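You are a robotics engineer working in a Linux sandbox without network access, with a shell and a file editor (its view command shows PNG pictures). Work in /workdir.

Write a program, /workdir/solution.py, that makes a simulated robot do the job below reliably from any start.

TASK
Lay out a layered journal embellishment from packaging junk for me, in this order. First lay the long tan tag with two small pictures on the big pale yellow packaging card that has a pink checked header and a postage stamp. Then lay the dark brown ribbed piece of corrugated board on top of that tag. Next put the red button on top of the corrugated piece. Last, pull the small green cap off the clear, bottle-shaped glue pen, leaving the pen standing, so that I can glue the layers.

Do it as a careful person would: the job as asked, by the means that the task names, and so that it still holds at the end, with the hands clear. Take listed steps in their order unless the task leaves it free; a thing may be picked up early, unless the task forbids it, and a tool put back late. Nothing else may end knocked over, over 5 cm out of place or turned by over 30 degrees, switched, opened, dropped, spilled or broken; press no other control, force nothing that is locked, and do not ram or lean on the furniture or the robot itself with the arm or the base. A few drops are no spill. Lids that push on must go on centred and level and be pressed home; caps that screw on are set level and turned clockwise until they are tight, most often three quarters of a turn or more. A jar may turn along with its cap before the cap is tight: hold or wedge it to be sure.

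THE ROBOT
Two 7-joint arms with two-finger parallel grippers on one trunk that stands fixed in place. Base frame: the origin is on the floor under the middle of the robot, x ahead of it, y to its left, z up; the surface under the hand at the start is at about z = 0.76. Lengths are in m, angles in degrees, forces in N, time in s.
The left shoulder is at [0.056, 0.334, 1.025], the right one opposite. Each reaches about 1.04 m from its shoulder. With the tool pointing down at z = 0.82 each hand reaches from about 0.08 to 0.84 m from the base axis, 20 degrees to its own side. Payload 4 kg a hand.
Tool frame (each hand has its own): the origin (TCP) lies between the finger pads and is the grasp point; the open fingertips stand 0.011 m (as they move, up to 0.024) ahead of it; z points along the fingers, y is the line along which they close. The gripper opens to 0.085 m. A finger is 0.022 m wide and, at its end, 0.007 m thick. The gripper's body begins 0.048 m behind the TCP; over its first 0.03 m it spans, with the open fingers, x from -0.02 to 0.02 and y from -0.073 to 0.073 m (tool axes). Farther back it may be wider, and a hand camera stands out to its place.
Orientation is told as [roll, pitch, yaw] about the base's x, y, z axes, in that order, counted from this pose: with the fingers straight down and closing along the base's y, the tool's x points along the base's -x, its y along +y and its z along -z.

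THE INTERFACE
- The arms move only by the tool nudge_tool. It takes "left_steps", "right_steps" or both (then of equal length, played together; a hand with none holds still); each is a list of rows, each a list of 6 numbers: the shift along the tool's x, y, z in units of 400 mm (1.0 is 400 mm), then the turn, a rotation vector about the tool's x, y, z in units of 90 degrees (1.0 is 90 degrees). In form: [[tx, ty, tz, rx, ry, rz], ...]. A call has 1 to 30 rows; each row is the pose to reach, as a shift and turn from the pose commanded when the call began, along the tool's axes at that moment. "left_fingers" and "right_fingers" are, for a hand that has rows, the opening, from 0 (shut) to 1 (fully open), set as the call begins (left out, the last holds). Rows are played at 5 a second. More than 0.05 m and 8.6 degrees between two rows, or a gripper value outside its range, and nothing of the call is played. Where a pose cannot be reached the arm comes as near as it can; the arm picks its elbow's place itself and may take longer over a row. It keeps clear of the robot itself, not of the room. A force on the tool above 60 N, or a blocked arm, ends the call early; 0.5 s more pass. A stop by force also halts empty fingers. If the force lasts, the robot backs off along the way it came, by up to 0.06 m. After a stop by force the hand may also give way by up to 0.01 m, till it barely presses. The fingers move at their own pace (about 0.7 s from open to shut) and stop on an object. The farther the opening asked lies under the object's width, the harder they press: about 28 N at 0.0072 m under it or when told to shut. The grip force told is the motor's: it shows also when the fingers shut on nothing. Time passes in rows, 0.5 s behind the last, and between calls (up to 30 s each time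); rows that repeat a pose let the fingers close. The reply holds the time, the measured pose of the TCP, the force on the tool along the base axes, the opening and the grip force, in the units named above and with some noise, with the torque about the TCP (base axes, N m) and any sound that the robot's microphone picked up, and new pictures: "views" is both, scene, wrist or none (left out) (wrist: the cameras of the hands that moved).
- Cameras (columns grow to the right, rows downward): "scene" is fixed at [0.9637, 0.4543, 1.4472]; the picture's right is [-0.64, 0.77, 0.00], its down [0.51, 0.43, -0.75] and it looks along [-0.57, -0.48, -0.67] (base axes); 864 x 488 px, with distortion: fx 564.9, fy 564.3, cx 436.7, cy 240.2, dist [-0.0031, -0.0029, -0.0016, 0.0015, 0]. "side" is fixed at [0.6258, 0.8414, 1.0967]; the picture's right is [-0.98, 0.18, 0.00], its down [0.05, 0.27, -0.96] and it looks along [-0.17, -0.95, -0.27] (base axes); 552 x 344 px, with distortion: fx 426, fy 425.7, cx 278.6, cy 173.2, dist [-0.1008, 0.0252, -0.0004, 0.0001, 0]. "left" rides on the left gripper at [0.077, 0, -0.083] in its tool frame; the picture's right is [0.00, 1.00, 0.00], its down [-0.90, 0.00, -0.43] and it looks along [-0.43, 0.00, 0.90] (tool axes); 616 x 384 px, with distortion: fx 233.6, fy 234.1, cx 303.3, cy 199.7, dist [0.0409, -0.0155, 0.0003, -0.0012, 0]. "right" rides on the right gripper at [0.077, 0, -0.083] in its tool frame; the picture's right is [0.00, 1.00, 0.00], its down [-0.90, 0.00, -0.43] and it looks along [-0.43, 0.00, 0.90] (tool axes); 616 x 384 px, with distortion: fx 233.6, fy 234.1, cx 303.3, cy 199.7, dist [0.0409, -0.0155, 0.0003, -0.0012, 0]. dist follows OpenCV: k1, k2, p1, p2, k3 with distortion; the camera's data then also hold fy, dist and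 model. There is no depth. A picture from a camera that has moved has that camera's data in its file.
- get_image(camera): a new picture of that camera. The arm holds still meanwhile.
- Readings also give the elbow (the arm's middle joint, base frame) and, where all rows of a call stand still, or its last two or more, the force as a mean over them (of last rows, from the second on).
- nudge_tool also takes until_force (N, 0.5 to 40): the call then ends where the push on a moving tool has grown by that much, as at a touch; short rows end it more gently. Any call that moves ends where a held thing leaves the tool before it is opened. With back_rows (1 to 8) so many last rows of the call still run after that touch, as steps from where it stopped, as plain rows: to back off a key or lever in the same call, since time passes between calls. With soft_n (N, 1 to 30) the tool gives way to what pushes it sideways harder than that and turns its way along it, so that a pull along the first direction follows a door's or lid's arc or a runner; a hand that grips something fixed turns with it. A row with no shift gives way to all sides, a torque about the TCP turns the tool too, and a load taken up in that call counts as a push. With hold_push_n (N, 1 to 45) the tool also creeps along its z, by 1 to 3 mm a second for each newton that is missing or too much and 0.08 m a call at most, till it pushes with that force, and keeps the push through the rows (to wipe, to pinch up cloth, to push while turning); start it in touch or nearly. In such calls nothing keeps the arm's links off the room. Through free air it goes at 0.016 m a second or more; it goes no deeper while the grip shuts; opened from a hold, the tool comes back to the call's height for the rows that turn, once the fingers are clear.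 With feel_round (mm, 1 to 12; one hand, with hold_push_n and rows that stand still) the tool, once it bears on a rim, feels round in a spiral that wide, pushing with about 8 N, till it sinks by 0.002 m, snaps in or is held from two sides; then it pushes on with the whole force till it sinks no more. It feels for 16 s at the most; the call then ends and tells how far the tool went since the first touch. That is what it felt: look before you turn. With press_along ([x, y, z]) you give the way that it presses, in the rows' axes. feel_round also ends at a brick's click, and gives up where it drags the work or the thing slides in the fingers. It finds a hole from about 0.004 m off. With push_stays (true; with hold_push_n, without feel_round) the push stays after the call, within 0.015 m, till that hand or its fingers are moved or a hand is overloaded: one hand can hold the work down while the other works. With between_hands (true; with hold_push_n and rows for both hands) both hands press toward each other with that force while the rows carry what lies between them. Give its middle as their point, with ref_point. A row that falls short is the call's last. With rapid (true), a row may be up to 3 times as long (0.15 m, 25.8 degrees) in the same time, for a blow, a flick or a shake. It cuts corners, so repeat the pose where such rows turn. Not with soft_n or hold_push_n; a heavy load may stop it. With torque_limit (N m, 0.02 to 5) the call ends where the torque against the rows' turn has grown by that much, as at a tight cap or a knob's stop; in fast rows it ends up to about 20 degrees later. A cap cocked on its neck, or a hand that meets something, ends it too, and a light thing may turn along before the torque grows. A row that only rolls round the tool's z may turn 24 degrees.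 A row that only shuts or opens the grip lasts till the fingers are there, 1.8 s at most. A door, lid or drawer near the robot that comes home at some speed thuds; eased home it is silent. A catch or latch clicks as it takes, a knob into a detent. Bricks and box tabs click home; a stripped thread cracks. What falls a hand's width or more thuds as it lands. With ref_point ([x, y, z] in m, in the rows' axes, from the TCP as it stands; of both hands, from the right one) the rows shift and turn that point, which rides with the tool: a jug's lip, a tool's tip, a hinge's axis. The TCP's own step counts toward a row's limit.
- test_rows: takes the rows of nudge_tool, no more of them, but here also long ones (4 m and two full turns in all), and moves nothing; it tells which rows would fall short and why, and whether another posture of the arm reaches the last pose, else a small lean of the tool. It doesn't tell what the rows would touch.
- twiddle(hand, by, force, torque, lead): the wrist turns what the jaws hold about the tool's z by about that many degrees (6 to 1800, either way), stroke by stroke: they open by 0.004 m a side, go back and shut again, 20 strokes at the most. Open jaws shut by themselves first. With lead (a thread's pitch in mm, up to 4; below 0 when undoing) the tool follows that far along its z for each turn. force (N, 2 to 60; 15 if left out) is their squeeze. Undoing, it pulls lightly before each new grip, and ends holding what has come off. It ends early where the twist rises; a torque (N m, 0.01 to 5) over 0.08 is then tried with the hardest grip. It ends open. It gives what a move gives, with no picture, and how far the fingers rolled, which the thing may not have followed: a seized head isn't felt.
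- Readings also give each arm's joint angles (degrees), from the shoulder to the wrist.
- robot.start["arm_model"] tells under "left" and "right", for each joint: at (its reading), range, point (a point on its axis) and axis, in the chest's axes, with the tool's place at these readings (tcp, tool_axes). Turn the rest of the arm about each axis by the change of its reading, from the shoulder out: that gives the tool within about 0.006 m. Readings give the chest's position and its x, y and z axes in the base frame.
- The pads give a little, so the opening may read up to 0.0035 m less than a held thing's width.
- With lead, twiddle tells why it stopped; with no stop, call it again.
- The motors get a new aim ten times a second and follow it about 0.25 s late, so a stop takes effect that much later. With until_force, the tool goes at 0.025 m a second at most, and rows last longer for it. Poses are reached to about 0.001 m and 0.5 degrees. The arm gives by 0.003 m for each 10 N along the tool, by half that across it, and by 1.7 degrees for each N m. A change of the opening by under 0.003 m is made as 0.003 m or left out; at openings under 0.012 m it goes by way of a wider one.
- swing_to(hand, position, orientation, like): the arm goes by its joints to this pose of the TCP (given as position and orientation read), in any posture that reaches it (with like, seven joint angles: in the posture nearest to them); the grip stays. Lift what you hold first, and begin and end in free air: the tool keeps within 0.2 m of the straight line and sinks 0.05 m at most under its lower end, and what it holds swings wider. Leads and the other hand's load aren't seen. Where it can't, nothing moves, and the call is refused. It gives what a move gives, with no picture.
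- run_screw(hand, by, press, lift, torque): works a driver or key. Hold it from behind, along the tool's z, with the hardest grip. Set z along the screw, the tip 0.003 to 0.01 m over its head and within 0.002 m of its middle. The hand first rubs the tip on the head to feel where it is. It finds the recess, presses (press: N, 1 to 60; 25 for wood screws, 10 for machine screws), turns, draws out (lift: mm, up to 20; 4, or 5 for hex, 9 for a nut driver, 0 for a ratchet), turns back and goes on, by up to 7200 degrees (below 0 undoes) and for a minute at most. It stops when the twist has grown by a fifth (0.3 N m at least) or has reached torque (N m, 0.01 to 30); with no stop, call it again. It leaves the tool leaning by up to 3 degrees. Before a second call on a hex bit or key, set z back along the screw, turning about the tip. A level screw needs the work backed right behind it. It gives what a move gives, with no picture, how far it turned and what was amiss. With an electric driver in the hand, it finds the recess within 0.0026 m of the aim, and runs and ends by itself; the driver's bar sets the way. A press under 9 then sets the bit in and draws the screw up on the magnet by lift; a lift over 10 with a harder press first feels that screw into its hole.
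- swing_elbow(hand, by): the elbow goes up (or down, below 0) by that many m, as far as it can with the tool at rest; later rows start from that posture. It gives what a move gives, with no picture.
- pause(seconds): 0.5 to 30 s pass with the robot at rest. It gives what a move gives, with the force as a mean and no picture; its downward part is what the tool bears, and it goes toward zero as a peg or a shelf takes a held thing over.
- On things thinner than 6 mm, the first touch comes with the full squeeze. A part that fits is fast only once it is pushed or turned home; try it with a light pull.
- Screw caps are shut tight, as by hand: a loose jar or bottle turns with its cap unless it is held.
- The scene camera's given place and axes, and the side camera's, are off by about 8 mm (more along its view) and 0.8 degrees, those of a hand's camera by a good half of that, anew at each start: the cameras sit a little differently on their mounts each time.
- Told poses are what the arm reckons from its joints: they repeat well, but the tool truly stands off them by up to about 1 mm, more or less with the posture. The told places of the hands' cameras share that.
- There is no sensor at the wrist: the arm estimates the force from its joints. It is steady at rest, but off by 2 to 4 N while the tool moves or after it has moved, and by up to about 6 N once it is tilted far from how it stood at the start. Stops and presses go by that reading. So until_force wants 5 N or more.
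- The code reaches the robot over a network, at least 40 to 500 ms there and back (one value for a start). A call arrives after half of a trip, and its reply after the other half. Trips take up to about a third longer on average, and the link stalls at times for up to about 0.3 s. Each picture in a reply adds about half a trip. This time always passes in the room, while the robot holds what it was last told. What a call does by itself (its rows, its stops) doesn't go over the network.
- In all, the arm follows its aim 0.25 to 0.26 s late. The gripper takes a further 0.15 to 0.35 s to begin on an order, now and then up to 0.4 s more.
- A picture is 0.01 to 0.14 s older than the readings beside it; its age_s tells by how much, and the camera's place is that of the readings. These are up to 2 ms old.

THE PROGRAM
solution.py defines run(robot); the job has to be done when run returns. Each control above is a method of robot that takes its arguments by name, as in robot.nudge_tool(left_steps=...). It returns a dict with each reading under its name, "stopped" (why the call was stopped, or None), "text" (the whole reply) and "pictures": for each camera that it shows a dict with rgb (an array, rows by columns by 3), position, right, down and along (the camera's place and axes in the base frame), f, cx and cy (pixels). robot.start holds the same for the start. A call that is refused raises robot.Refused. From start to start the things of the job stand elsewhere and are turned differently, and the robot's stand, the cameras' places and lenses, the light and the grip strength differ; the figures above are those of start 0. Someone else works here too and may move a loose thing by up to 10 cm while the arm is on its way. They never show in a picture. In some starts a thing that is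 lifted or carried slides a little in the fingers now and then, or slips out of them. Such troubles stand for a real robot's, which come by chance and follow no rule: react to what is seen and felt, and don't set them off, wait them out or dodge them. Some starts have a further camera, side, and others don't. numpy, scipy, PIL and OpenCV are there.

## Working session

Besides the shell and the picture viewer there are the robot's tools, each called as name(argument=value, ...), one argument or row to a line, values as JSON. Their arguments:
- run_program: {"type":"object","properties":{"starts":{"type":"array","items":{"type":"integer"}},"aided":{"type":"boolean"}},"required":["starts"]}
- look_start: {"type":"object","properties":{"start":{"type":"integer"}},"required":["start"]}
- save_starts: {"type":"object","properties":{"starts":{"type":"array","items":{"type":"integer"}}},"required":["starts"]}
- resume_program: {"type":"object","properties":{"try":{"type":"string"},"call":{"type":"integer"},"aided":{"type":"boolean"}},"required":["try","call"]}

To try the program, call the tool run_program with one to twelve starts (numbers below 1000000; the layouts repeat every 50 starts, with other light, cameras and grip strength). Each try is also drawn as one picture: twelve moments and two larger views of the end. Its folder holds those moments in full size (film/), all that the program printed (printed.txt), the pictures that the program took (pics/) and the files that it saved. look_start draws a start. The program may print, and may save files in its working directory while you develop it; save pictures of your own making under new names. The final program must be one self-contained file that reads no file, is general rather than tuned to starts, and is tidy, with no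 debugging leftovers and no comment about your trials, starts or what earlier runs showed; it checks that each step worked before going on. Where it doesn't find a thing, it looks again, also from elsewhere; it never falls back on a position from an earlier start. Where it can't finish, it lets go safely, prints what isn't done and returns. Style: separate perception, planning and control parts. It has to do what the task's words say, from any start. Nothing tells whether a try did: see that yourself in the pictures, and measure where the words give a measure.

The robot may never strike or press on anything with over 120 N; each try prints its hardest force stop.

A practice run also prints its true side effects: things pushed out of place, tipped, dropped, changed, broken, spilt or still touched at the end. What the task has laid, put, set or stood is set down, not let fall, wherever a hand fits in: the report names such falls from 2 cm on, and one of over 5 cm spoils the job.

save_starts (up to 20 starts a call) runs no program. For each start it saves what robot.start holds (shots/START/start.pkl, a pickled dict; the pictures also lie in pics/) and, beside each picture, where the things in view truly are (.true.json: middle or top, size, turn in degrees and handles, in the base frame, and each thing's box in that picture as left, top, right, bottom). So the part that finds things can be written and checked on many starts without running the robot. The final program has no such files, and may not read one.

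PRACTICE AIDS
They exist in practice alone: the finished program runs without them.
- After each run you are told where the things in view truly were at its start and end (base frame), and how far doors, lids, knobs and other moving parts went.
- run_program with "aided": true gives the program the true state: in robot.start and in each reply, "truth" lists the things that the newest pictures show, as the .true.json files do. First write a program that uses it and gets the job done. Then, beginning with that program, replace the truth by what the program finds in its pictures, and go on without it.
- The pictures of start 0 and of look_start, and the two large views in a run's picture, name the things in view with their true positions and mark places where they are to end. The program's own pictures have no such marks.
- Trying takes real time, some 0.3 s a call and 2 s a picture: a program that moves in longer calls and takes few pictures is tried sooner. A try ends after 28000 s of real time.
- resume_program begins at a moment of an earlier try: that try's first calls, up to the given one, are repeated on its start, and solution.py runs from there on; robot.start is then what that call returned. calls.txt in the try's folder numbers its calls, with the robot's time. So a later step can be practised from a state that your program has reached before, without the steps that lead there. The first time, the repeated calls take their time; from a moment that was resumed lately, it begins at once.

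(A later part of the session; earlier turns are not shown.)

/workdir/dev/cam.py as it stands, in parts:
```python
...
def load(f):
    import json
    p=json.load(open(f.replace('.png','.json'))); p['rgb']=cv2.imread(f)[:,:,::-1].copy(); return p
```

run_program(
  starts=[0,1,2,3,5,6],
  aided=true,
)

```text
start 0: the program ran to its end; ended at 29 s after 19 calls; force stops 0; side effects: none; picture: runs/014_start0/film.png
truly, at the start (base frame, m): finished kraft tag middle [0.383, -0.174, 0.761], turned -24.0 degrees; cream hang card with a checked header middle [0.677, 0.145, 0.762], turned -85.0 degrees; piece of inked corrugated board middle [0.406, 0.082, 0.761], turned -157.0 degrees; red button middle [0.518, 0.261, 0.761], turned 160.0 degrees; glue pen middle [0.736, 0.032, 0.818], turned -116.0 degrees; blue button middle [0.465, 0.27, 0.761], turned -90.0 degrees; barcode flap of the game carton middle [0.639, 0.352, 0.772], turned to -0.0 degrees (shut -5.0, open 150.0); blue side tab of the game carton middle [0.667, 0.269, 0.772], turned to -0.0 degrees (shut -5.0, open 150.0); strip of white gauze middle [0.595, -0.28, 0.761], its own corners [[0.573, -0.21, 0.761], [0.581, -0.355, 0.76], [0.617, -0.353, 0.76], [0.607, -0.206, 0.762]], 96% lying open; long white offcut middle [0.674, 0.436, 0.76], turned -89.0 degrees; plain white card middle [0.703, 0.157, 0.76], turned -97.0 degrees; rose-gold stapler middle [0.679, -0.061, 0.774], turned 13.0 degrees; staple magazine middle [0.677, -0.05, 0.774], turned to -0.0 degrees (shut 0.0, open 4.0); strip of peeled liner middle [0.7, -0.18, 0.76], turned -90.0 degrees; stapler arm middle [0.68, -0.028, 0.774], turned to -0.0 degrees (shut 0.0, open 7.0); cap of the glue pen middle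 [0.735, 0.031, 0.871], turned -116.0 degrees
truly, at the end (base frame, m): finished kraft tag middle [0.383, -0.174, 0.761], turned -24.0 degrees; cream hang card with a checked header middle [0.677, 0.145, 0.762], turned -85.0 degrees; piece of inked corrugated board middle [0.406, 0.082, 0.761], turned -157.0 degrees; red button middle [0.518, 0.261, 0.761], turned 160.0 degrees; glue pen middle [0.736, 0.032, 0.818], turned -116.0 degrees; blue button middle [0.465, 0.27, 0.761], turned -90.0 degrees; strip of white gauze middle [0.595, -0.28, 0.761], its own corners [[0.573, -0.21, 0.761], [0.581, -0.355, 0.76], [0.617, -0.353, 0.76], [0.607, -0.206, 0.762]], 96% lying open; barcode flap of the game carton middle [0.639, 0.352, 0.772], turned to -0.0 degrees (shut -5.0, open 150.0); short white slip of paper middle [0.55, -0.45, 0.76], its own corners [[0.541, -0.439, 0.76], [0.557, -0.461, 0.76], [0.562, -0.458, 0.76], [0.562, -0.458, 0.76]], 100% lying open; blue side tab of the game carton middle [0.667, 0.269, 0.772], turned to -0.0 degrees (shut -5.0, open 150.0); long white offcut middle [0.674, 0.436, 0.76], turned -89.0 degrees; rose-gold stapler middle [0.679, -0.061, 0.774], turned 13.0 degrees; strip of peeled liner middle [0.7, -0.18, 0.76], turned -90.0 degrees; staple magazine middle [0.677, -0.05, 0.774], turned to -0.0 degrees (shut 0.0, open 4.0); stapler arm middle [0.68, -0.028, 0.774], turned to -0.0 degrees (shut 0.0, open 7.0); brown kraft card middle [0.71, -0.039, 0.76], turned -56.0 degrees
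truly, parts that move: barcode flap of the game carton turns from -5 (shut) to 150 (open) degrees: -0 at the start, -0 to -0 on the way, -0 at the end; blue side tab of the game carton turns from -5 (shut) to 150 (open) degrees: -0 at the start, -0 to -0 on the way, -0 at the end; staple magazine turns from 0 (shut) to 4 (open) degrees: -0 at the start, -0 to -0 on the way, -0 at the end; stapler arm turns from 0 (shut) to 7 (open) degrees: -0 at the start, -0 to -0 on the way, -0 at the end; punch lever turns from 0 (shut) to 22 (open) degrees: -0 at the start, -0 to -0 on the way, -0 at the end
[-3.e-04  1.e-04 -1.e-04] [0.1 0.  0.1] [-11.0, 42.2, -61.4, 79.5, 37.0, 79.6, 129.5]
[0.00020525 0.00013845 0.        ] [-0.1  0.  55.1] [-9.8, 40.9, -44.0, 93.3, 32.0, 59.0, 80.8]
[ 1.71638582e-04  2.03810657e-05 -2.00000000e-04] [  0.    0.  109.8] [-5.0, 27.0, -35.2, 94.0, 16.9, 64.3, 35.6]
[-2.44938419e-04 -7.41012977e-04  1.00000000e-04] [ 3.000e-01 -1.000e-01  1.601e+02] [8.2, 28.3, -20.1, 106.0, 12.2, 47.9, -14.5]
[-0.0006 -0.0007  0.0007] [-0.1  0.1  0. ] [-8.5, 20.9, -43.0, 100.7, 15.6, 64.7, 140.6]
[5.2453812e-06 7.6154983e-04 1.0000000e-04] [  0.    0.  -55.1] [-1.4, 24.1, -25.7, 114.6, 14.7, 44.4, 92.0]
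[ 0.00047164  0.00017962 -0.0007    ] [-2.000e-01  1.000e-01 -1.101e+02] [5.9, 10.4, -17.3, 113.2, 3.5, 56.9, 45.0]
[-0.00084494  0.00014101  0.001     ] [   0.     0.  -159.8] [18.8, 16.0, -9.2, 125.2, 4.1, 39.1, -10.5]

start 1: the program ran to its end; ended at 29 s after 19 calls; force stops 0; side effects: none; picture: runs/014_start1/film.png
truly, at the start (base frame, m): finished kraft tag middle [0.533, -0.178, 0.761], turned 150.0 degrees; cream hang card with a checked header middle [0.727, 0.145, 0.762], turned -85.0 degrees; piece of inked corrugated board middle [0.459, 0.124, 0.761], turned -48.0 degrees; red button middle [0.434, -0.139, 0.761], turned 161.0 degrees; glue pen middle [0.786, 0.032, 0.818], turned -116.0 degrees; blue button middle [0.515, 0.27, 0.761], turned -90.0 degrees; blue side tab of the game carton middle [0.716, 0.269, 0.772], turned to -0.0 degrees (shut -5.0, open 150.0); barcode flap of the game carton middle [0.689, 0.352, 0.772], turned to -0.0 degrees (shut -5.0, open 150.0); plain white card middle [0.753, 0.158, 0.76], turned -97.0 degrees; cap of the glue pen middle [0.785, 0.031, 0.871], turned -116.0 degrees; strip of white gauze middle [0.645, -0.28, 0.761], its own corners [[0.623, -0.21, 0.761], [0.631, -0.355, 0.76], [0.667, -0.352, 0.76], [0.657, -0.206, 0.762]], 96% lying open; windmill postage stamp middle [0.803, 0.177, 0.763], turned -86.0 degrees; stapler arm middle [0.73, -0.028, 0.774], turned to -0.0 degrees (shut 0.0, open 7.0); plum-headed sticker card sealed in its sleeve middle [0.824, 0.177, 0.761], turned -132.0 degrees; staple magazine middle [0.727, -0.05, 0.774], turned to -0.0 degrees (shut 0.0, open 4.0); long white offcut middle [0.724, 0.436, 0.76], turned -89.0 degrees
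truly, at the end (base frame, m): finished kraft tag middle [0.533, -0.178, 0.761], turned 150.0 degrees; cream hang card with a checked header middle [0.727, 0.145, 0.762], turned -85.0 degrees; piece of inked corrugated board middle [0.459, 0.124, 0.761], turned -48.0 degrees; red button middle [0.434, -0.139, 0.761], turned 161.0 degrees; glue pen middle [0.786, 0.032, 0.818], turned -116.0 degrees; strip of white gauze middle [0.645, -0.28, 0.761], its own corners [[0.623, -0.21, 0.761], [0.631, -0.355, 0.76], [0.667, -0.352, 0.76], [0.657, -0.206, 0.762]], 96% lying open; strip of peeled liner middle [0.75, -0.18, 0.76], turned -90.0 degrees; blue button middle [0.515, 0.27, 0.761], turned -90.0 degrees; rose-gold stapler middle [0.729, -0.061, 0.774], turned 13.0 degrees; staple magazine middle [0.727, -0.05, 0.774], turned to -0.0 degrees (shut 0.0, open 4.0); short white slip of paper middle [0.6, -0.45, 0.76], its own corners [[0.591, -0.439, 0.76], [0.608, -0.461, 0.76], [0.612, -0.458, 0.76], [0.612, -0.458, 0.76]], 100% lying open; stapler arm middle [0.73, -0.028, 0.774], turned to -0.0 degrees (shut 0.0, open 7.0); brown kraft card middle [0.76, -0.039, 0.76], turned -56.0 degrees; pale yellow card middle [0.822, -0.128, 0.76], turned -96.0 degrees; one-hole punch middle [0.79, -0.37, 0.78], turned -90.0 degrees; barcode flap of the game carton middle [0.689, 0.352, 0.772], turned to -0.0 degrees (shut -5.0, open 150.0)
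truly, parts that move: blue side tab of the game carton turns from -5 (shut) to 150 (open) degrees: -0 at the start, -0 to -0 on the way, -0 at the end; barcode flap of the game carton turns from -5 (shut) to 150 (open) degrees: -0 at the start, -0 to -0 on the way, -0 at the end; stapler arm turns from 0 (shut) to 7 (open) degrees: -0 at the start, -0 to -0 on the way, -0 at the end; staple magazine turns from 0 (shut) to 4 (open) degrees: -0 at the start, -0 to -0 on the way, -0 at the end; punch lever turns from 0 (shut) to 22 (open) degrees: -0 at the start, -0 to -0 on the way, -0 at the end
[-1.e-04 -5.e-04 -8.e-04] [ 0.  -0.1  0. ] [-1.2, 41.0, -41.0, 69.0, 26.0, 78.8, 142.6]
[0.00030525 0.00103845 0.0006    ] [ 0.2  0.2 54.9] [0.4, 41.5, -26.0, 83.0, 19.3, 60.2, 94.7]
[-0.00012836  0.00072038  0.0003    ] [-2.000e-01 -1.000e-01  1.102e+02] [8.4, 29.6, -14.1, 85.0, 7.8, 66.3, 46.0]
[-1.44938419e-04 -2.41012977e-04 -1.00000000e-04] [ 0.0e+00 -1.0e-01  1.6e+02] [19.3, 31.4, -1.7, 97.4, 1.1, 51.2, -1.4]
[0.0003 0.0012 0.0012] [ 0.1  0.  -0.1] [-3.1, 37.8, -36.5, 73.1, 22.0, 76.0, 147.1]
[ 1.05245381e-04 -3.84501702e-05 -2.00000000e-04] [ -0.4   0.  -54.9] [-0.1, 39.1, -21.3, 86.0, 15.8, 58.3, 99.9]
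[ 0.00047164 -0.00062038  0.0011    ] [ 5.000e-01  1.000e-01 -1.097e+02] [7.9, 27.1, -9.7, 88.7, 5.1, 64.2, 51.7]
[-0.00054494  0.00064101 -0.0004    ] [ 0.000e+00 -1.000e-01 -1.601e+02] [18.9, 29.7, 2.3, 100.5, -1.5, 50.0, 3.9]

start 2: the program ran to its end; ended at 28 s after 19 calls; force stops 0; side effects: none; picture: runs/014_start2/film.png
truly, at the start (base frame, m): finished kraft tag middle [0.362, -0.156, 0.761], turned -13.0 degrees; cream hang card with a checked header middle [0.677, 0.145, 0.762], turned -85.0 degrees; piece of inked corrugated board middle [0.418, 0.221, 0.761], turned 176.0 degrees; red button middle [0.307, -0.06, 0.761], turned 90.0 degrees; glue pen middle [0.736, 0.032, 0.818], turned -116.0 degrees; blue button middle [0.465, 0.27, 0.761], turned -90.0 degrees; strip of white gauze middle [0.595, -0.28, 0.761], its own corners [[0.573, -0.21, 0.761], [0.581, -0.355, 0.76], [0.617, -0.352, 0.76], [0.607, -0.206, 0.762]], 96% lying open; rose-gold stapler middle [0.679, -0.061, 0.774], turned 13.0 degrees; staple magazine middle [0.677, -0.05, 0.774], turned to -0.0 degrees (shut 0.0, open 4.0); stapler arm middle [0.68, -0.028, 0.774], turned to -0.0 degrees (shut 0.0, open 7.0); cap of the glue pen middle [0.735, 0.031, 0.871], turned -116.0 degrees; strip of peeled liner middle [0.7, -0.18, 0.76], turned -90.0 degrees; brown kraft card middle [0.71, -0.039, 0.76], turned -56.0 degrees; blue side tab of the game carton middle [0.666, 0.269, 0.772], turned to -0.0 degrees (shut -5.0, open 150.0); barcode flap of the game carton middle [0.639, 0.352, 0.772], turned to -0.0 degrees (shut -5.0, open 150.0); plain white card middle [0.703, 0.158, 0.76], turned -97.0 degrees
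truly, at the end (base frame, m): finished kraft tag middle [0.362, -0.156, 0.761], turned -13.0 degrees; cream hang card with a checked header middle [0.677, 0.145, 0.762], turned -85.0 degrees; piece of inked corrugated board middle [0.418, 0.221, 0.761], turned 176.0 degrees; red button middle [0.307, -0.06, 0.761], turned 90.0 degrees; glue pen middle [0.736, 0.032, 0.818], turned -116.0 degrees; blue button middle [0.465, 0.27, 0.761], turned -90.0 degrees; strip of white gauze middle [0.595, -0.28, 0.761], its own corners [[0.573, -0.21, 0.761], [0.581, -0.355, 0.76], [0.617, -0.352, 0.76], [0.607, -0.206, 0.762]], 96% lying open; barcode flap of the game carton middle [0.639, 0.352, 0.772], turned to -0.0 degrees (shut -5.0, open 150.0); blue side tab of the game carton middle [0.666, 0.269, 0.772], turned to -0.0 degrees (shut -5.0, open 150.0); long white offcut middle [0.674, 0.436, 0.76], turned -89.0 degrees; short white slip of paper middle [0.55, -0.45, 0.76], its own corners [[0.541, -0.439, 0.76], [0.558, -0.461, 0.76], [0.562, -0.458, 0.76], [0.562, -0.458, 0.76]], 100% lying open; rose-gold stapler middle [0.679, -0.061, 0.774], turned 13.0 degrees; staple magazine middle [0.677, -0.05, 0.774], turned to -0.0 degrees (shut 0.0, open 4.0); blank manila tag middle [0.66, 0.55, 0.76], turned -84.0 degrees; strip of peeled liner middle [0.7, -0.18, 0.76], turned -90.0 degrees; stapler arm middle [0.68, -0.028, 0.774], turned to -0.0 degrees (shut 0.0, open 7.0)
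truly, parts that move: staple magazine turns from 0 (shut) to 4 (open) degrees: -0 at the start, -0 to -0 on the way, -0 at the end; stapler arm turns from 0 (shut) to 7 (open) degrees: -0 at the start, -0 to -0 on the way, -0 at the end; blue side tab of the game carton turns from -5 (shut) to 150 (open) degrees: -0 at the start, -0 to -0 on the way, -0 at the end; barcode flap of the game carton turns from -5 (shut) to 150 (open) degrees: -0 at the start, -0 to -0 on the way, -0 at the end; punch lever turns from 0 (shut) to 22 (open) degrees: -0 at the start, -0 to -0 on the way, -0 at the end
[-5.00000000e-04  8.00000000e-04  1.11022302e-16] [-1.00000000e-01  0.00000000e+00 -1.42108547e-14] [7.5, 30.9, -22.3, 80.2, 11.8, 71.2, 149.2]
[ 7.05245381e-04 -1.26154983e-03 -1.00000000e-04] [ 0.2 -0.2 55. ] [11.6, 33.4, -8.1, 94.2, 6.0, 52.9, 103.0]
[-0.00012836 -0.00017962  0.        ] [ -0.2   0.2 110.1] [22.7, 22.5, 5.3, 95.3, -2.3, 62.0, 53.2]
[ 8.55061581e-04 -4.10129770e-05  7.00000000e-04] [  0.   -0.3 160.1] [34.9, 26.9, 16.8, 106.9, -10.2, 47.9, 7.0]
[ 0.0002 -0.0005  0.0002] [-0.1  0.   0. ] [-7.0, 19.6, -45.1, 102.8, 15.4, 64.1, 136.7]
[1.05245381e-04 3.61549830e-04 1.00000000e-04] [ -0.2   0.2 -55.1] [0.6, 23.0, -27.6, 116.7, 14.9, 43.8, 87.7]
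[ 0.00027164  0.00027962 -0.0004    ] [   0.5    0.4 -109.9] [7.9, 8.6, -19.9, 115.7, 3.7, 55.7, 40.4]
[ 0.00065506 -0.00025899  0.0006    ] [   0.4   -0.4 -160. ] [21.6, 15.3, -12.2, 126.5, 5.5, 39.2, -17.6]

start 3: the program ran to its end; ended at 31 s after 19 calls; force stops 0; side effects: none; picture: runs/014_start3/film.png
truly, at the start (base frame, m): finished kraft tag middle [0.513, -0.299, 0.761], turned -117.0 degrees; cream hang card with a checked header middle [0.727, 0.145, 0.762], turned -85.0 degrees; piece of inked corrugated board middle [0.58, 0.306, 0.761], turned -89.0 degrees; red button middle [0.595, 0.051, 0.761], turned -5.0 degrees; glue pen middle [0.786, 0.032, 0.818], turned -116.0 degrees; blue button middle [0.515, 0.27, 0.761], turned -90.0 degrees; strip of white gauze middle [0.645, -0.28, 0.761], its own corners [[0.623, -0.21, 0.761], [0.631, -0.355, 0.76], [0.667, -0.353, 0.76], [0.657, -0.206, 0.762]], 96% lying open; rose-gold stapler middle [0.729, -0.061, 0.774], turned 13.0 degrees; staple magazine middle [0.727, -0.05, 0.774], turned to -0.0 degrees (shut 0.0, open 4.0); strip of peeled liner middle [0.75, -0.18, 0.76], turned -90.0 degrees; barcode flap of the game carton middle [0.689, 0.352, 0.772], turned to -0.0 degrees (shut -5.0, open 150.0); stapler arm middle [0.73, -0.028, 0.774], turned to -0.0 degrees (shut 0.0, open 7.0); blue side tab of the game carton middle [0.717, 0.269, 0.772], turned to -0.0 degrees (shut -5.0, open 150.0); cap of the glue pen middle [0.785, 0.031, 0.871], turned -116.0 degrees; brown kraft card middle [0.76, -0.039, 0.76], turned -56.0 degrees; short white slip of paper middle [0.6, -0.45, 0.76], its own corners [[0.591, -0.439, 0.76], [0.607, -0.461, 0.76], [0.612, -0.458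, 0.76], [0.612, -0.458, 0.76]], 100% lying open
truly, at the end (base frame, m): finished kraft tag middle [0.513, -0.299, 0.761], turned -117.0 degrees; cream hang card with a checked header middle [0.727, 0.145, 0.762], turned -85.0 degrees; piece of inked corrugated board middle [0.58, 0.306, 0.761], turned -89.0 degrees; red button middle [0.595, 0.051, 0.761], turned -5.0 degrees; glue pen middle [0.786, 0.032, 0.818], turned -116.0 degrees; strip of white gauze middle [0.645, -0.28, 0.761], its own corners [[0.623, -0.21, 0.761], [0.631, -0.355, 0.76], [0.667, -0.353, 0.76], [0.657, -0.206, 0.762]], 96% lying open; short white slip of paper middle [0.6, -0.45, 0.76], its own corners [[0.591, -0.439, 0.76], [0.607, -0.461, 0.76], [0.612, -0.458, 0.76], [0.612, -0.458, 0.76]], 100% lying open; blue button middle [0.515, 0.27, 0.761], turned -90.0 degrees; strip of peeled liner middle [0.75, -0.18, 0.76], turned -90.0 degrees; one-hole punch middle [0.79, -0.37, 0.78], turned -90.0 degrees; punch lever middle [0.805, -0.37, 0.81], turned to -0.0 degrees (shut 0.0, open 22.0); barcode flap of the game carton middle [0.689, 0.352, 0.772], turned to -0.0 degrees (shut -5.0, open 150.0); rose-gold stapler middle [0.729, -0.061, 0.774], turned 13.0 degrees; staple magazine middle [0.727, -0.05, 0.774], turned to -0.0 degrees (shut 0.0, open 4.0); art brush middle [0.83, -0.285, 0.765], turned 0.0 degrees; blue side tab of the game carton middle [0.717, 0.269, 0.772], turned to -0.0 degrees (shut -5.0, open 150.0)
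truly, parts that move: staple magazine turns from 0 (shut) to 4 (open) degrees: -0 at the start, -0 to -0 on the way, -0 at the end; barcode flap of the game carton turns from -5 (shut) to 150 (open) degrees: -0 at the start, -0 to -0 on the way, -0 at the end; stapler arm turns from 0 (shut) to 7 (open) degrees: -0 at the start, -0 to -0 on the way, -0 at the end; blue side tab of the game carton turns from -5 (shut) to 150 (open) degrees: -0 at the start, -0 to -0 on the way, -0 at the end; punch lever turns from 0 (shut) to 22 (open) degrees: -0 at the start, -0 to -0 on the way, -0 at the end
[ 2.e-04 -1.e-03 -1.e-04] [0. 0. 0.] [-8.5, 48.2, -61.9, 68.8, 41.3, 85.0, 132.9]
[-3.94754619e-04  1.33845017e-03 -1.00000000e-04] [ 0.1  0.  55.1] [-9.7, 47.6, -47.2, 82.4, 36.5, 66.0, 81.7]
[0.00047164 0.00022038 0.        ] [-4.000e-01  1.000e-01  1.099e+02] [-6.3, 33.8, -38.9, 84.8, 22.3, 68.8, 34.3]
[ 0.00075506 -0.00064101  0.0006    ] [ 1.000e-01 -5.000e-01  1.599e+02] [5.0, 34.1, -23.4, 96.5, 15.9, 53.3, -14.5]
[-0.0007  0.0002 -0.0005] [0. 0. 0.] [-22.2, 34.4, -43.9, 81.8, 24.1, 73.4, 156.5]
[ 0.00050525 -0.00073845  0.0003    ] [ -0.2   0.  -55. ] [-18.1, 36.5, -27.0, 93.2, 19.3, 55.2, 109.6]
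[-1.28361418e-04  5.79618934e-04  1.00000000e-04] [   0.3    0.  -109.9] [-11.9, 23.6, -15.8, 95.0, 7.2, 62.2, 64.2]
[-4.49384185e-05 -6.58987023e-04  1.10000000e-03] [-1.000e-01 -1.000e-01 -1.601e+02] [-0.7, 25.7, -3.5, 108.3, 2.0, 46.1, 16.0]

start 5: the program ran to its end; ended at 31 s after 19 calls; force stops 0; side effects: none; picture: runs/014_start5/film.png
truly, at the start (base frame, m): finished kraft tag middle [0.419, -0.226, 0.761], turned 37.0 degrees; cream hang card with a checked header middle [0.727, 0.095, 0.762], turned -85.0 degrees; piece of inked corrugated board middle [0.446, 0.168, 0.761], turned 171.0 degrees; red button middle [0.557, 0.03, 0.761], turned 169.0 degrees; glue pen middle [0.786, -0.018, 0.818], turned -116.0 degrees; blue button middle [0.515, 0.22, 0.761], turned -90.0 degrees; strip of white gauze middle [0.645, -0.33, 0.761], its own corners [[0.623, -0.26, 0.761], [0.631, -0.405, 0.76], [0.667, -0.402, 0.76], [0.657, -0.256, 0.762]], 96% lying open; barcode flap of the game carton middle [0.689, 0.302, 0.772], turned to -0.0 degrees (shut -5.0, open 150.0); rose-gold stapler middle [0.729, -0.111, 0.774], turned 13.0 degrees; staple magazine middle [0.727, -0.1, 0.774], turned to -0.0 degrees (shut 0.0, open 4.0); stapler arm middle [0.73, -0.078, 0.774], turned to -0.0 degrees (shut 0.0, open 7.0); blue side tab of the game carton middle [0.716, 0.219, 0.772], turned to -0.0 degrees (shut -5.0, open 150.0)
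truly, at the end (base frame, m): finished kraft tag middle [0.419, -0.226, 0.761], turned 37.0 degrees; cream hang card with a checked header middle [0.727, 0.095, 0.762], turned -85.0 degrees; piece of inked corrugated board middle [0.446, 0.168, 0.761], turned 171.0 degrees; red button middle [0.557, 0.03, 0.761], turned 169.0 degrees; glue pen middle [0.786, -0.018, 0.818], turned -116.0 degrees; blue button middle [0.515, 0.22, 0.761], turned -90.0 degrees; strip of white gauze middle [0.645, -0.33, 0.761], its own corners [[0.623, -0.26, 0.761], [0.631, -0.405, 0.76], [0.667, -0.402, 0.76], [0.657, -0.256, 0.762]], 96% lying open; short white slip of paper middle [0.6, -0.5, 0.76], its own corners [[0.591, -0.489, 0.76], [0.608, -0.511, 0.76], [0.612, -0.508, 0.76], [0.612, -0.508, 0.76]], 100% lying open; barcode flap of the game carton middle [0.689, 0.302, 0.772], turned to -0.0 degrees (shut -5.0, open 150.0); rose-gold stapler middle [0.729, -0.111, 0.774], turned 13.0 degrees; strip of peeled liner middle [0.75, -0.23, 0.76], turned -90.0 degrees; staple magazine middle [0.727, -0.1, 0.774], turned to -0.0 degrees (shut 0.0, open 4.0); long white offcut middle [0.724, 0.386, 0.76], turned -89.0 degrees; stapler arm middle [0.73, -0.078, 0.774], turned to -0.0 degrees (shut 0.0, open 7.0); blue side tab of the game carton middle [0.716, 0.219, 0.772], turned to -0.0 degrees (shut -5.0, open 150.0); blank manila tag middle [0.71, 0.5, 0.76], turned -84.0 degrees
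truly, parts that move: barcode flap of the game carton turns from -5 (shut) to 150 (open) degrees: -0 at the start, -0 to -0 on the way, -0 at the end; staple magazine turns from 0 (shut) to 4 (open) degrees: -0 at the start, -0 to -0 on the way, -0 at the end; stapler arm turns from 0 (shut) to 7 (open) degrees: -0 at the start, -0 to -0 on the way, -0 at the end; blue side tab of the game carton turns from -5 (shut) to 150 (open) degrees: -0 at the start, -0 to -0 on the way, -0 at the end; punch lever turns from 0 (shut) to 22 (open) degrees: -0 at the start, -0 to -0 on the way, -0 at the end
[5.00000000e-04 3.00000000e-04 1.11022302e-16] [0.  0.1 0.1] [8.1, 37.0, -21.0, 69.4, 12.8, 75.9, 151.6]
[-0.00029475  0.00043845  0.0005    ] [-0.2  0.  55. ] [11.7, 38.6, -5.9, 83.9, 4.4, 57.4, 106.3]
[-0.00042836 -0.00087962 -0.0009    ] [ 2.0e-01 -1.0e-01  1.1e+02] [21.1, 28.7, 6.6, 85.1, -3.5, 66.6, 56.1]
[ 0.00025506 -0.00034101  0.0012    ] [-1.000e-01  0.000e+00  1.602e+02] [33.1, 32.0, 18.8, 98.2, -12.5, 51.9, 10.6]
[0.001  0.0009 0.0008] [ 0.1  0.  -0.1] [-23.2, 26.5, -54.4, 98.0, 23.0, 67.5, 142.6]
[-0.00079475  0.00066155  0.        ] [ -0.2  -0.1 -55. ] [-15.7, 28.6, -34.6, 110.0, 21.6, 48.0, 94.7]
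[ 1.71638582e-04  7.96189343e-05 -1.00000000e-04] [ 3.000e-01  1.000e-01 -1.098e+02] [-10.2, 13.7, -25.8, 110.1, 7.2, 57.4, 51.4]
[ 0.00065506 -0.00045899  0.0005    ] [   0.    -0.3 -160. ] [3.6, 18.0, -14.7, 122.5, 6.9, 40.6, -2.9]

start 6: the program ran to its end; ended at 25 s after 18 calls; force stops 0; side effects: none; picture: runs/014_start6/film.png
truly, at the start (base frame, m): finished kraft tag middle [0.442, 0.048, 0.761], turned 60.0 degrees; cream hang card with a checked header middle [0.727, 0.195, 0.762], turned -85.0 degrees; piece of inked corrugated board middle [0.562, 0.267, 0.761], turned -71.0 degrees; red button middle [0.577, 0.133, 0.761], turned 33.0 degrees; glue pen middle [0.786, 0.082, 0.818], turned -116.0 degrees; blue button middle [0.515, 0.32, 0.761], turned -90.0 degrees; barcode flap of the game carton middle [0.689, 0.402, 0.772], turned to -0.0 degrees (shut -5.0, open 150.0); blue side tab of the game carton middle [0.716, 0.319, 0.772], turned to -0.0 degrees (shut -5.0, open 150.0); long white offcut middle [0.724, 0.486, 0.76], turned -89.0 degrees; blank manila tag middle [0.71, 0.6, 0.76], turned -84.0 degrees; flattened game carton middle [0.824, 0.388, 0.77], turned -90.0 degrees; plain white card middle [0.753, 0.208, 0.76], turned -97.0 degrees; windmill postage stamp middle [0.803, 0.227, 0.763], turned -86.0 degrees
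truly, at the end (base frame, m): finished kraft tag middle [0.442, 0.048, 0.761], turned 60.0 degrees; cream hang card with a checked header middle [0.727, 0.195, 0.762], turned -85.0 degrees; piece of inked corrugated board middle [0.562, 0.267, 0.761], turned -71.0 degrees; red button middle [0.577, 0.133, 0.761], turned 33.0 degrees; glue pen middle [0.786, 0.082, 0.818], turned -116.0 degrees; blue button middle [0.515, 0.32, 0.761], turned -90.0 degrees; staple magazine middle [0.727, 0.0, 0.774], turned to -0.0 degrees (shut 0.0, open 4.0); stapler arm middle [0.73, 0.022, 0.774], turned to -0.0 degrees (shut 0.0, open 7.0); rose-gold stapler middle [0.729, -0.011, 0.774], turned 13.0 degrees; barcode flap of the game carton middle [0.689, 0.402, 0.772], turned to -0.0 degrees (shut -5.0, open 150.0); strip of white gauze middle [0.645, -0.23, 0.761], its own corners [[0.623, -0.16, 0.761], [0.631, -0.305, 0.76], [0.667, -0.302, 0.76], [0.657, -0.156, 0.762]], 96% lying open; brown kraft card middle [0.76, 0.011, 0.76], turned -56.0 degrees; blue side tab of the game carton middle [0.716, 0.319, 0.772], turned to -0.0 degrees (shut -5.0, open 150.0); cap of the glue pen middle [0.785, 0.081, 0.871], turned -116.0 degrees; strip of peeled liner middle [0.75, -0.13, 0.76], turned -90.0 degrees; aged tan card middle [0.789, 0.085, 0.761], turned -135.0 degrees
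truly, parts that move: barcode flap of the game carton turns from -5 (shut) to 150 (open) degrees: -0 at the start, -0 to -0 on the way, -0 at the end; blue side tab of the game carton turns from -5 (shut) to 150 (open) degrees: -0 at the start, -0 to -0 on the way, -0 at the end; punch lever turns from 0 (shut) to 22 (open) degrees: -0 at the start, -0 to -0 on the way, -0 at the end; stapler arm turns from 0 (shut) to 7 (open) degrees: -0 at the start, -0 to -0 on the way, -0 at the end; staple magazine turns from 0 (shut) to 4 (open) degrees: -0 at the start, -0 to -0 on the way, -0 at the end
[2.e-04 1.e-04 3.e-04] [0.2 0.  0.2] [46.0, 42.1, 53.8, 71.3, -32.9, 82.1, -175.7]
[-0.00269475  0.01903845 -0.0473    ] [-0.3 -0.2 28.3] [50.8, 79.7, 116.4, 80.3, -83.7, 117.3, -175.0]
[-0.04252836  0.01322038  0.0325    ] [-0.4  0.  28.9] [50.8, 79.5, 116.2, 80.5, -83.5, 117.4, -175.2]
[-0.07524494 -0.00704101 -0.0474    ] [-0.4  0.  29.4] [50.7, 79.5, 116.3, 80.7, -83.4, 117.3, -175.4]
[0.0002 0.0004 0.0002] [0. 0. 0.] [24.1, 42.7, -38.1, 64.7, 25.1, 80.3, 121.4]
[-0.00049475  0.00036155 -0.0003    ] [ -0.2   0.1 -55.1] [25.7, 41.6, -23.8, 82.0, 17.8, 60.4, 71.9]
[3.71638582e-04 7.96189343e-05 3.00000000e-04] [ 1.000e-01  2.000e-01 -1.098e+02] [35.3, 31.0, -12.0, 82.2, 6.7, 67.3, 22.0]
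[ 0.00015506 -0.00085899  0.0008    ] [ 1.000e-01  0.000e+00 -1.599e+02] [47.3, 34.7, 0.5, 91.3, -0.3, 54.1, -26.7]
```

```bash
cd /workdir; python3 - <<'EOF'
import pickle,numpy as np
np.set_printoptions(precision=1,suppress=True,linewidth=200)
for i in range(30):
    S=pickle.load(open(f'shots/{i}/start.pkl','rb'))
    print(i,np.round(S['left_position'],2).tolist(),np.array(S['left_joint angles']),'|',np.round(S['right_position'],2).tolist(),np.array(S['right_joint angles']))
print(S['arm_model']['left']['range']); print(S['arm_model']['right']['range'])
print([k for k in S])
EOF
```

```text
0 [0.46, 0.29, 1.04] [-41.2  30.2 -73.8  90.9  29.3  81.1 144.8] | [0.43, -0.17, 1.06] [ -9.8  17.9 -45.3  87.5  12.8  80.  143.6]
1 [0.51, 0.2, 1.02] [-11.3  29.2 -44.8  82.   20.7  77.2 145.6] | [0.42, -0.19, 1.07] [-13.9  15.6 -46.   89.6  11.3  79.6 146.9]
2 [0.42, 0.2, 1.07] [  0.8  10.9 -23.8  90.5   4.4  79.3 155. ] | [0.44, -0.12, 1.04] [  5.   22.3 -35.   84.3  12.9  77.5 139.2]
3 [0.47, 0.28, 1.04] [-38.9  32.5 -76.3  88.2  31.7  84.2 141.5] | [0.52, -0.17, 1.03] [ -7.7  31.4 -46.2  76.5  22.4  81.2 142.5]
4 [0.42, 0.19, 1.08] [ -5.   13.5 -34.4  86.5   7.7  82.4 150.3] | [0.5, -0.21, 1.03] [-21.9  33.1 -62.1  82.5  29.1  81.6 139.6]
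5 [0.4, 0.22, 1.09] [ -1.8   7.9 -22.7  89.6   3.   82.9 158.9] | [0.42, -0.18, 1.08] [-21.5  19.5 -60.2  86.7  16.9  83.5 140.7]
6 [0.5, 0.42, 1.03] [  23.4   25.4   53.4   86.2  -20.7   78.7 -148.9] | [0.37, -0.05, 1.07] [ 35.7  15.6  -8.3  83.8   2.2  80.7 136. ]
7 [0.51, 0.19, 1.03] [-12.   31.3 -50.2  78.7  23.9  80.8 142.3] | [0.49, -0.24, 1.06] [-27.5  29.9 -65.1  80.9  26.9  85.9 143.6]
8 [0.41, 0.22, 1.1] [-14.1   9.9 -38.7  88.5   6.3  83.7 155.2] | [0.51, -0.18, 1.01] [ -8.6  31.5 -45.4  79.9  22.4  77.7 142.7]
9 [0.44, 0.13, 1.1] [  5.1  18.8 -32.4  77.2   9.9  86.8 143.4] | [0.47, -0.28, 1.02] [-38.9  32.4 -73.1  92.6  31.6  78.7 141.9]
10 [0.47, 0.26, 1.05] [-24.6  22.  -48.6  85.6  16.6  79.8 155.2] | [0.44, -0.13, 1.06] [  2.2  21.1 -37.6  82.   12.8  81.1 140.1]
11 [0.49, 0.23, 1.02] [ -8.9  22.6 -30.9  87.   12.   73.6 156.4] | [0.43, -0.16, 1.08] [ -4.9  18.3 -41.8  82.6  12.1  83.7 143.1]
12 [0.49, 0.24, 1.02] [-29.1  36.6 -72.7  85.7  35.   83.3 135.6] | [0.43, -0.17, 1.08] [ -9.9  17.2 -45.4  84.3  12.3  83.5 144.3]
13 [0.51, 0.2, 1.05] [ -7.   26.3 -37.9  77.2  15.9  81.8 149.8] | [0.44, -0.13, 1.06] [  1.7  20.2 -36.6  83.5  12.1  80.2 141.3]
14 [0.51, 0.18, 1.04] [ -7.2  29.1 -42.1  76.9  19.3  81.2 145.8] | [0.49, -0.23, 1.07] [-24.9  30.7 -64.4  78.7  27.4  87.2 142.5]
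15 [0.5, 0.21, 1.01] [ -8.3  26.8 -37.2  83.6  16.3  75.1 149.9] | [0.5, -0.2, 1.02] [-15.6  31.5 -53.1  81.6  25.2  79.4 141.9]
16 [0.5, 0.21, 1.03] [ -7.8  25.2 -35.7  81.6  14.7  77.8 151.7] | [0.43, -0.17, 1.06] [ -9.7  17.5 -44.6  87.9  12.4  79.7 144.2]
17 [0.52, 0.15, 1.02] [ -0.4  31.4 -37.1  75.5  18.6  79.1 143.9] | [0.48, -0.26, 1.08] [-35.1  34.1 -79.2  80.7  33.4  91.6 139.1]
18 [0.44, 0.13, 1.09] [  5.2  18.5 -31.5  79.    9.6  85.1 143.9] | [0.43, -0.17, 1.08] [-10.9  16.8 -46.   84.8  12.   83.4 144.8]
19 [0.41, 0.21, 1.12] [-33.4  23.7 -79.5  83.3  23.4  91.9 135.7] | [0.52, -0.16, 1.03] [ -5.7  32.  -44.6  76.1  22.2  80.5 142. ]
20 [0.51, 0.18, 1.02] [ -7.8  29.9 -42.8  79.3  20.2  78.5 144.9] | [0.49, -0.24, 1.05] [-25.   29.  -60.3  82.2  25.1  83.1 144.9]
21 [0.47, 0.28, 1.03] [-31.   24.6 -56.4  90.7  21.   76.  151.9] | [0.37, -0.05, 1.03] [ 34.   16.6 -10.   89.9   2.9  73.9 135.6]
22 [0.43, 0.16, 1.08] [-17.2  23.5 -62.3  83.6  20.7  85.3 135.2] | [0.48, -0.25, 1.06] [-29.   29.  -64.7  82.3  26.1  84.9 144.8]
23 [0.46, 0.28, 1.09] [-29.5  19.7 -51.5  83.   15.4  84.5 158.1] | [0.51, -0.18, 1.01] [ -9.5  32.6 -47.9  80.2  24.2  77.8 141.1]
24 [0.52, 0.36, 1.02] [  23.    24.3   39.7   85.9  -15.7   75.4 -161.8] | [0.45, -0.09, 1.04] [ 10.9  23.9 -30.6  81.3  12.2  78.  138. ]
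25 [0.44, 0.15, 1.08] [  8.5  16.2 -23.6  81.8   6.5  83.4 147.9] | [0.42, -0.19, 1.07] [-16.2  16.1 -49.4  88.6  12.3  80.9 145.9]
26 [0.49, 0.23, 1.03] [-13.   24.7 -39.5  84.7  15.9  76.3 152.3] | [0.44, -0.14, 1.05] [ -0.7  20.9 -39.9  84.8  13.5  79.2 140.1]
27 [0.44, 0.14, 1.08] [  6.   18.2 -29.7  80.6   8.9  83.5 144.6] | [0.54, -0.37, 1.02] [  27.1   31.    53.3   79.7  -24.6   81.3 -154.2]
28 [0.41, 0.21, 1.1] [-36.8  26.7 -85.   87.5  26.6  90.  132.4] | [0.5, -0.21, 1.05] [-14.8  28.6 -50.3  78.   21.7  83.2 145.6]
29 [0.44, 0.14, 1.05] [  3.7  18.6 -31.   87.    9.7  77.  144.4] | [0.45, -0.3, 1.11] [-44.4  28.  -79.1  81.3  27.3  92.6 148.2]
[[-175.0, 175.0], [-126.0, 126.0], [-175.0, 175.0], [2.0, 145.0], [-175.0, 175.0], [-117.0, 117.0], [-175.0, 175.0]]
[[-175.0, 175.0], [-126.0, 126.0], [-175.0, 175.0], [2.0, 145.0], [-175.0, 175.0], [-117.0, 117.0], [-175.0, 175.0]]
['stopped', 'text', 'time_s', 'left_position', 'left_orientation', 'left_wrist_force', 'left_torque', 'left_grip_width', 'left_gripper_force', 'left_joint angles', 'left_elbow', 'right_position', 'right_orientation', 'right_wrist_force', 'right_torque', 'right_grip_width', 'right_gripper_force', 'right_joint angles', 'right_elbow', 'chest position', 'chest axes', 'pictures', 'arm_model']
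```

```bash
cd /workdir; cat runs/011_start11/printed.txt | cut -c1-200 | head -40; grep ' q ' runs/013_start4/printed.txt
```

```text
want [ 0.4263 -0.1747  0.76  ] -45.0
pushed    ([0.436, -0.181, 0.761], -45.0, 0, [0.76, 0.763]) | tcp [0.4573, -0.1439, 0.7755] F [1.6, 1.7, 1.8] w 0.0704 0.7 
want [ 0.3261 -0.2346  0.76  ] -44.0
pushed    ([0.343, -0.247, 0.761], -43.0, 0, [0.76, 0.763]) | tcp [0.3569, -0.2032, 0.7755] F [1.9, 1.7, 2.9] w 0.0707 0.9 
    q [82.5, 60.6, -14.7, 122.5, 49.9, 78.2, 79.4] [0.1131, 0.0319, 1.2329]
    q [83.1, 69.7, -13.3, 118.9, 52.9, 74.3, 75.3] [0.1131, 0.06, 1.1721]
before    ([0.342, -0.248, 0.761], -43.0, 0, [0.76, 0.763]) | tcp [0.2498, -0.1789, 0.7623] F [0.4, 1.1, -0.3] w 0.0304 0.0 
    q [81.1, 70.2, -10.2, 122.7, 56.9, 70.5, 73.7] [0.1271, 0.06, 1.168]
in        ([0.342, -0.248, 0.761], -43.0, 0, [0.76, 0.763]) | tcp [0.2749, -0.2024, 0.7615] F [-0.1, 1.0, -0.4] w 0.0304 0.0 
loose     ([0.342, -0.248, 0.761], -43.0, 0, [0.76, 0.763]) | tcp [0.2752, -0.2025, 0.7626] F [-1.3, 1.9, 3.0] w 0.0128 1.4 
raised    ([0.348, -0.253, 0.782], -43.0, 17, [0.759, 0.804]) | tcp [0.2823, -0.2085, 0.8133] F [0.2, -0.5, 0.3] w 0.0124 0.0 
shut      ([0.349, -0.254, 0.784], -43.0, 19, [0.759, 0.81]) | tcp [0.2822, -0.2084, 0.8132] F [0.5, -1.0, 0.1] w 0.0009 19.1 
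lifted    ([0.348, -0.253, 0.792], -43.0, 23, [0.763, 0.821]) | tcp [0.2821, -0.2079, 0.8247] F [0.9, 0.1, -2.1] w 0.0009 19.8 
front     ([0.511, 0.14, 0.797], 5.0, 23, [0.768, 0.826]) | tcp [0.4297, 0.1227, 0.8286] F [0.3, 0.1, 1.2] w 0.0009 19.7 
    q [76.3, 59.4, -4.3, 107.2, 101.9, 70.2, 105.0] [0.1511, 0.0199, 1.24]
over      ([0.67, 0.154, 0.797], 5.0, 23, [0.768, 0.826]) | tcp [0.589, 0.1368, 0.8288] F [0.3, 1.0, 0.6] w 0.0009 19.6 
    q [62.6, 62.1, 2.0, 93.4, 112.3, 56.7, 113.4] [0.2359, -0.0021, 1.2222]
down      ([0.671, 0.154, 0.789], 5.0, 21, [0.762, 0.816]) | tcp [0.5884, 0.1379, 0.8183] F [0.1, -0.5, 1.8] w 0.0009 19.5 
open      ([0.669, 0.154, 0.784], 5.0, 16, [0.762, 0.807]) | tcp [0.5884, 0.1378, 0.818] F [0.0, -0.4, 1.9] w 0.0201 0.0 
lowered   ([0.668, 0.152, 0.771], 6.0, 6, [0.762, 0.779]) | tcp [0.588, 0.1371, 0.7928] F [1.3, -0.6, -0.3] w 0.0201 0.0 
back      ([0.667, 0.152, 0.763], 6.0, 1, [0.761, 0.766]) | tcp [0.5793, 0.1361, 0.793] F [0.6, 0.7, 0.5] w 0.0201 0.1 
back      ([0.667, 0.152, 0.763], 6.0, 1, [0.761, 0.766]) | tcp [0.5719, 0.136, 0.7928] F [1.4, 0.9, -0.5] w 0.0201 0.2 
back      ([0.667, 0.152, 0.763], 6.0, 1, [0.761, 0.766]) | tcp [0.5638, 0.1348, 0.7931] F [0.1, -0.3, -0.3] w 0.0201 0.1 
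back      ([0.667, 0.152, 0.763], 6.0, 1, [0.761, 0.766]) | tcp [0.5557, 0.134, 0.7923] F [0.6, 0.3, 0.3] w 0.0201 0.0 
want [0.6591 0.1434 0.7635] 5.0
end       ([0.667, 0.152, 0.763], 6.0, 1, [0.761, 0.766]) | tcp [0.5358, 0.1322, 0.8425] F [0.4, 0.3, 0.3] w 0.0201 0.1 
    q [-8.1, 56.3, -39.3, 66.3, -0.2, 31.1, 48.3] [0.403, -0.3851, 1.2621]
```

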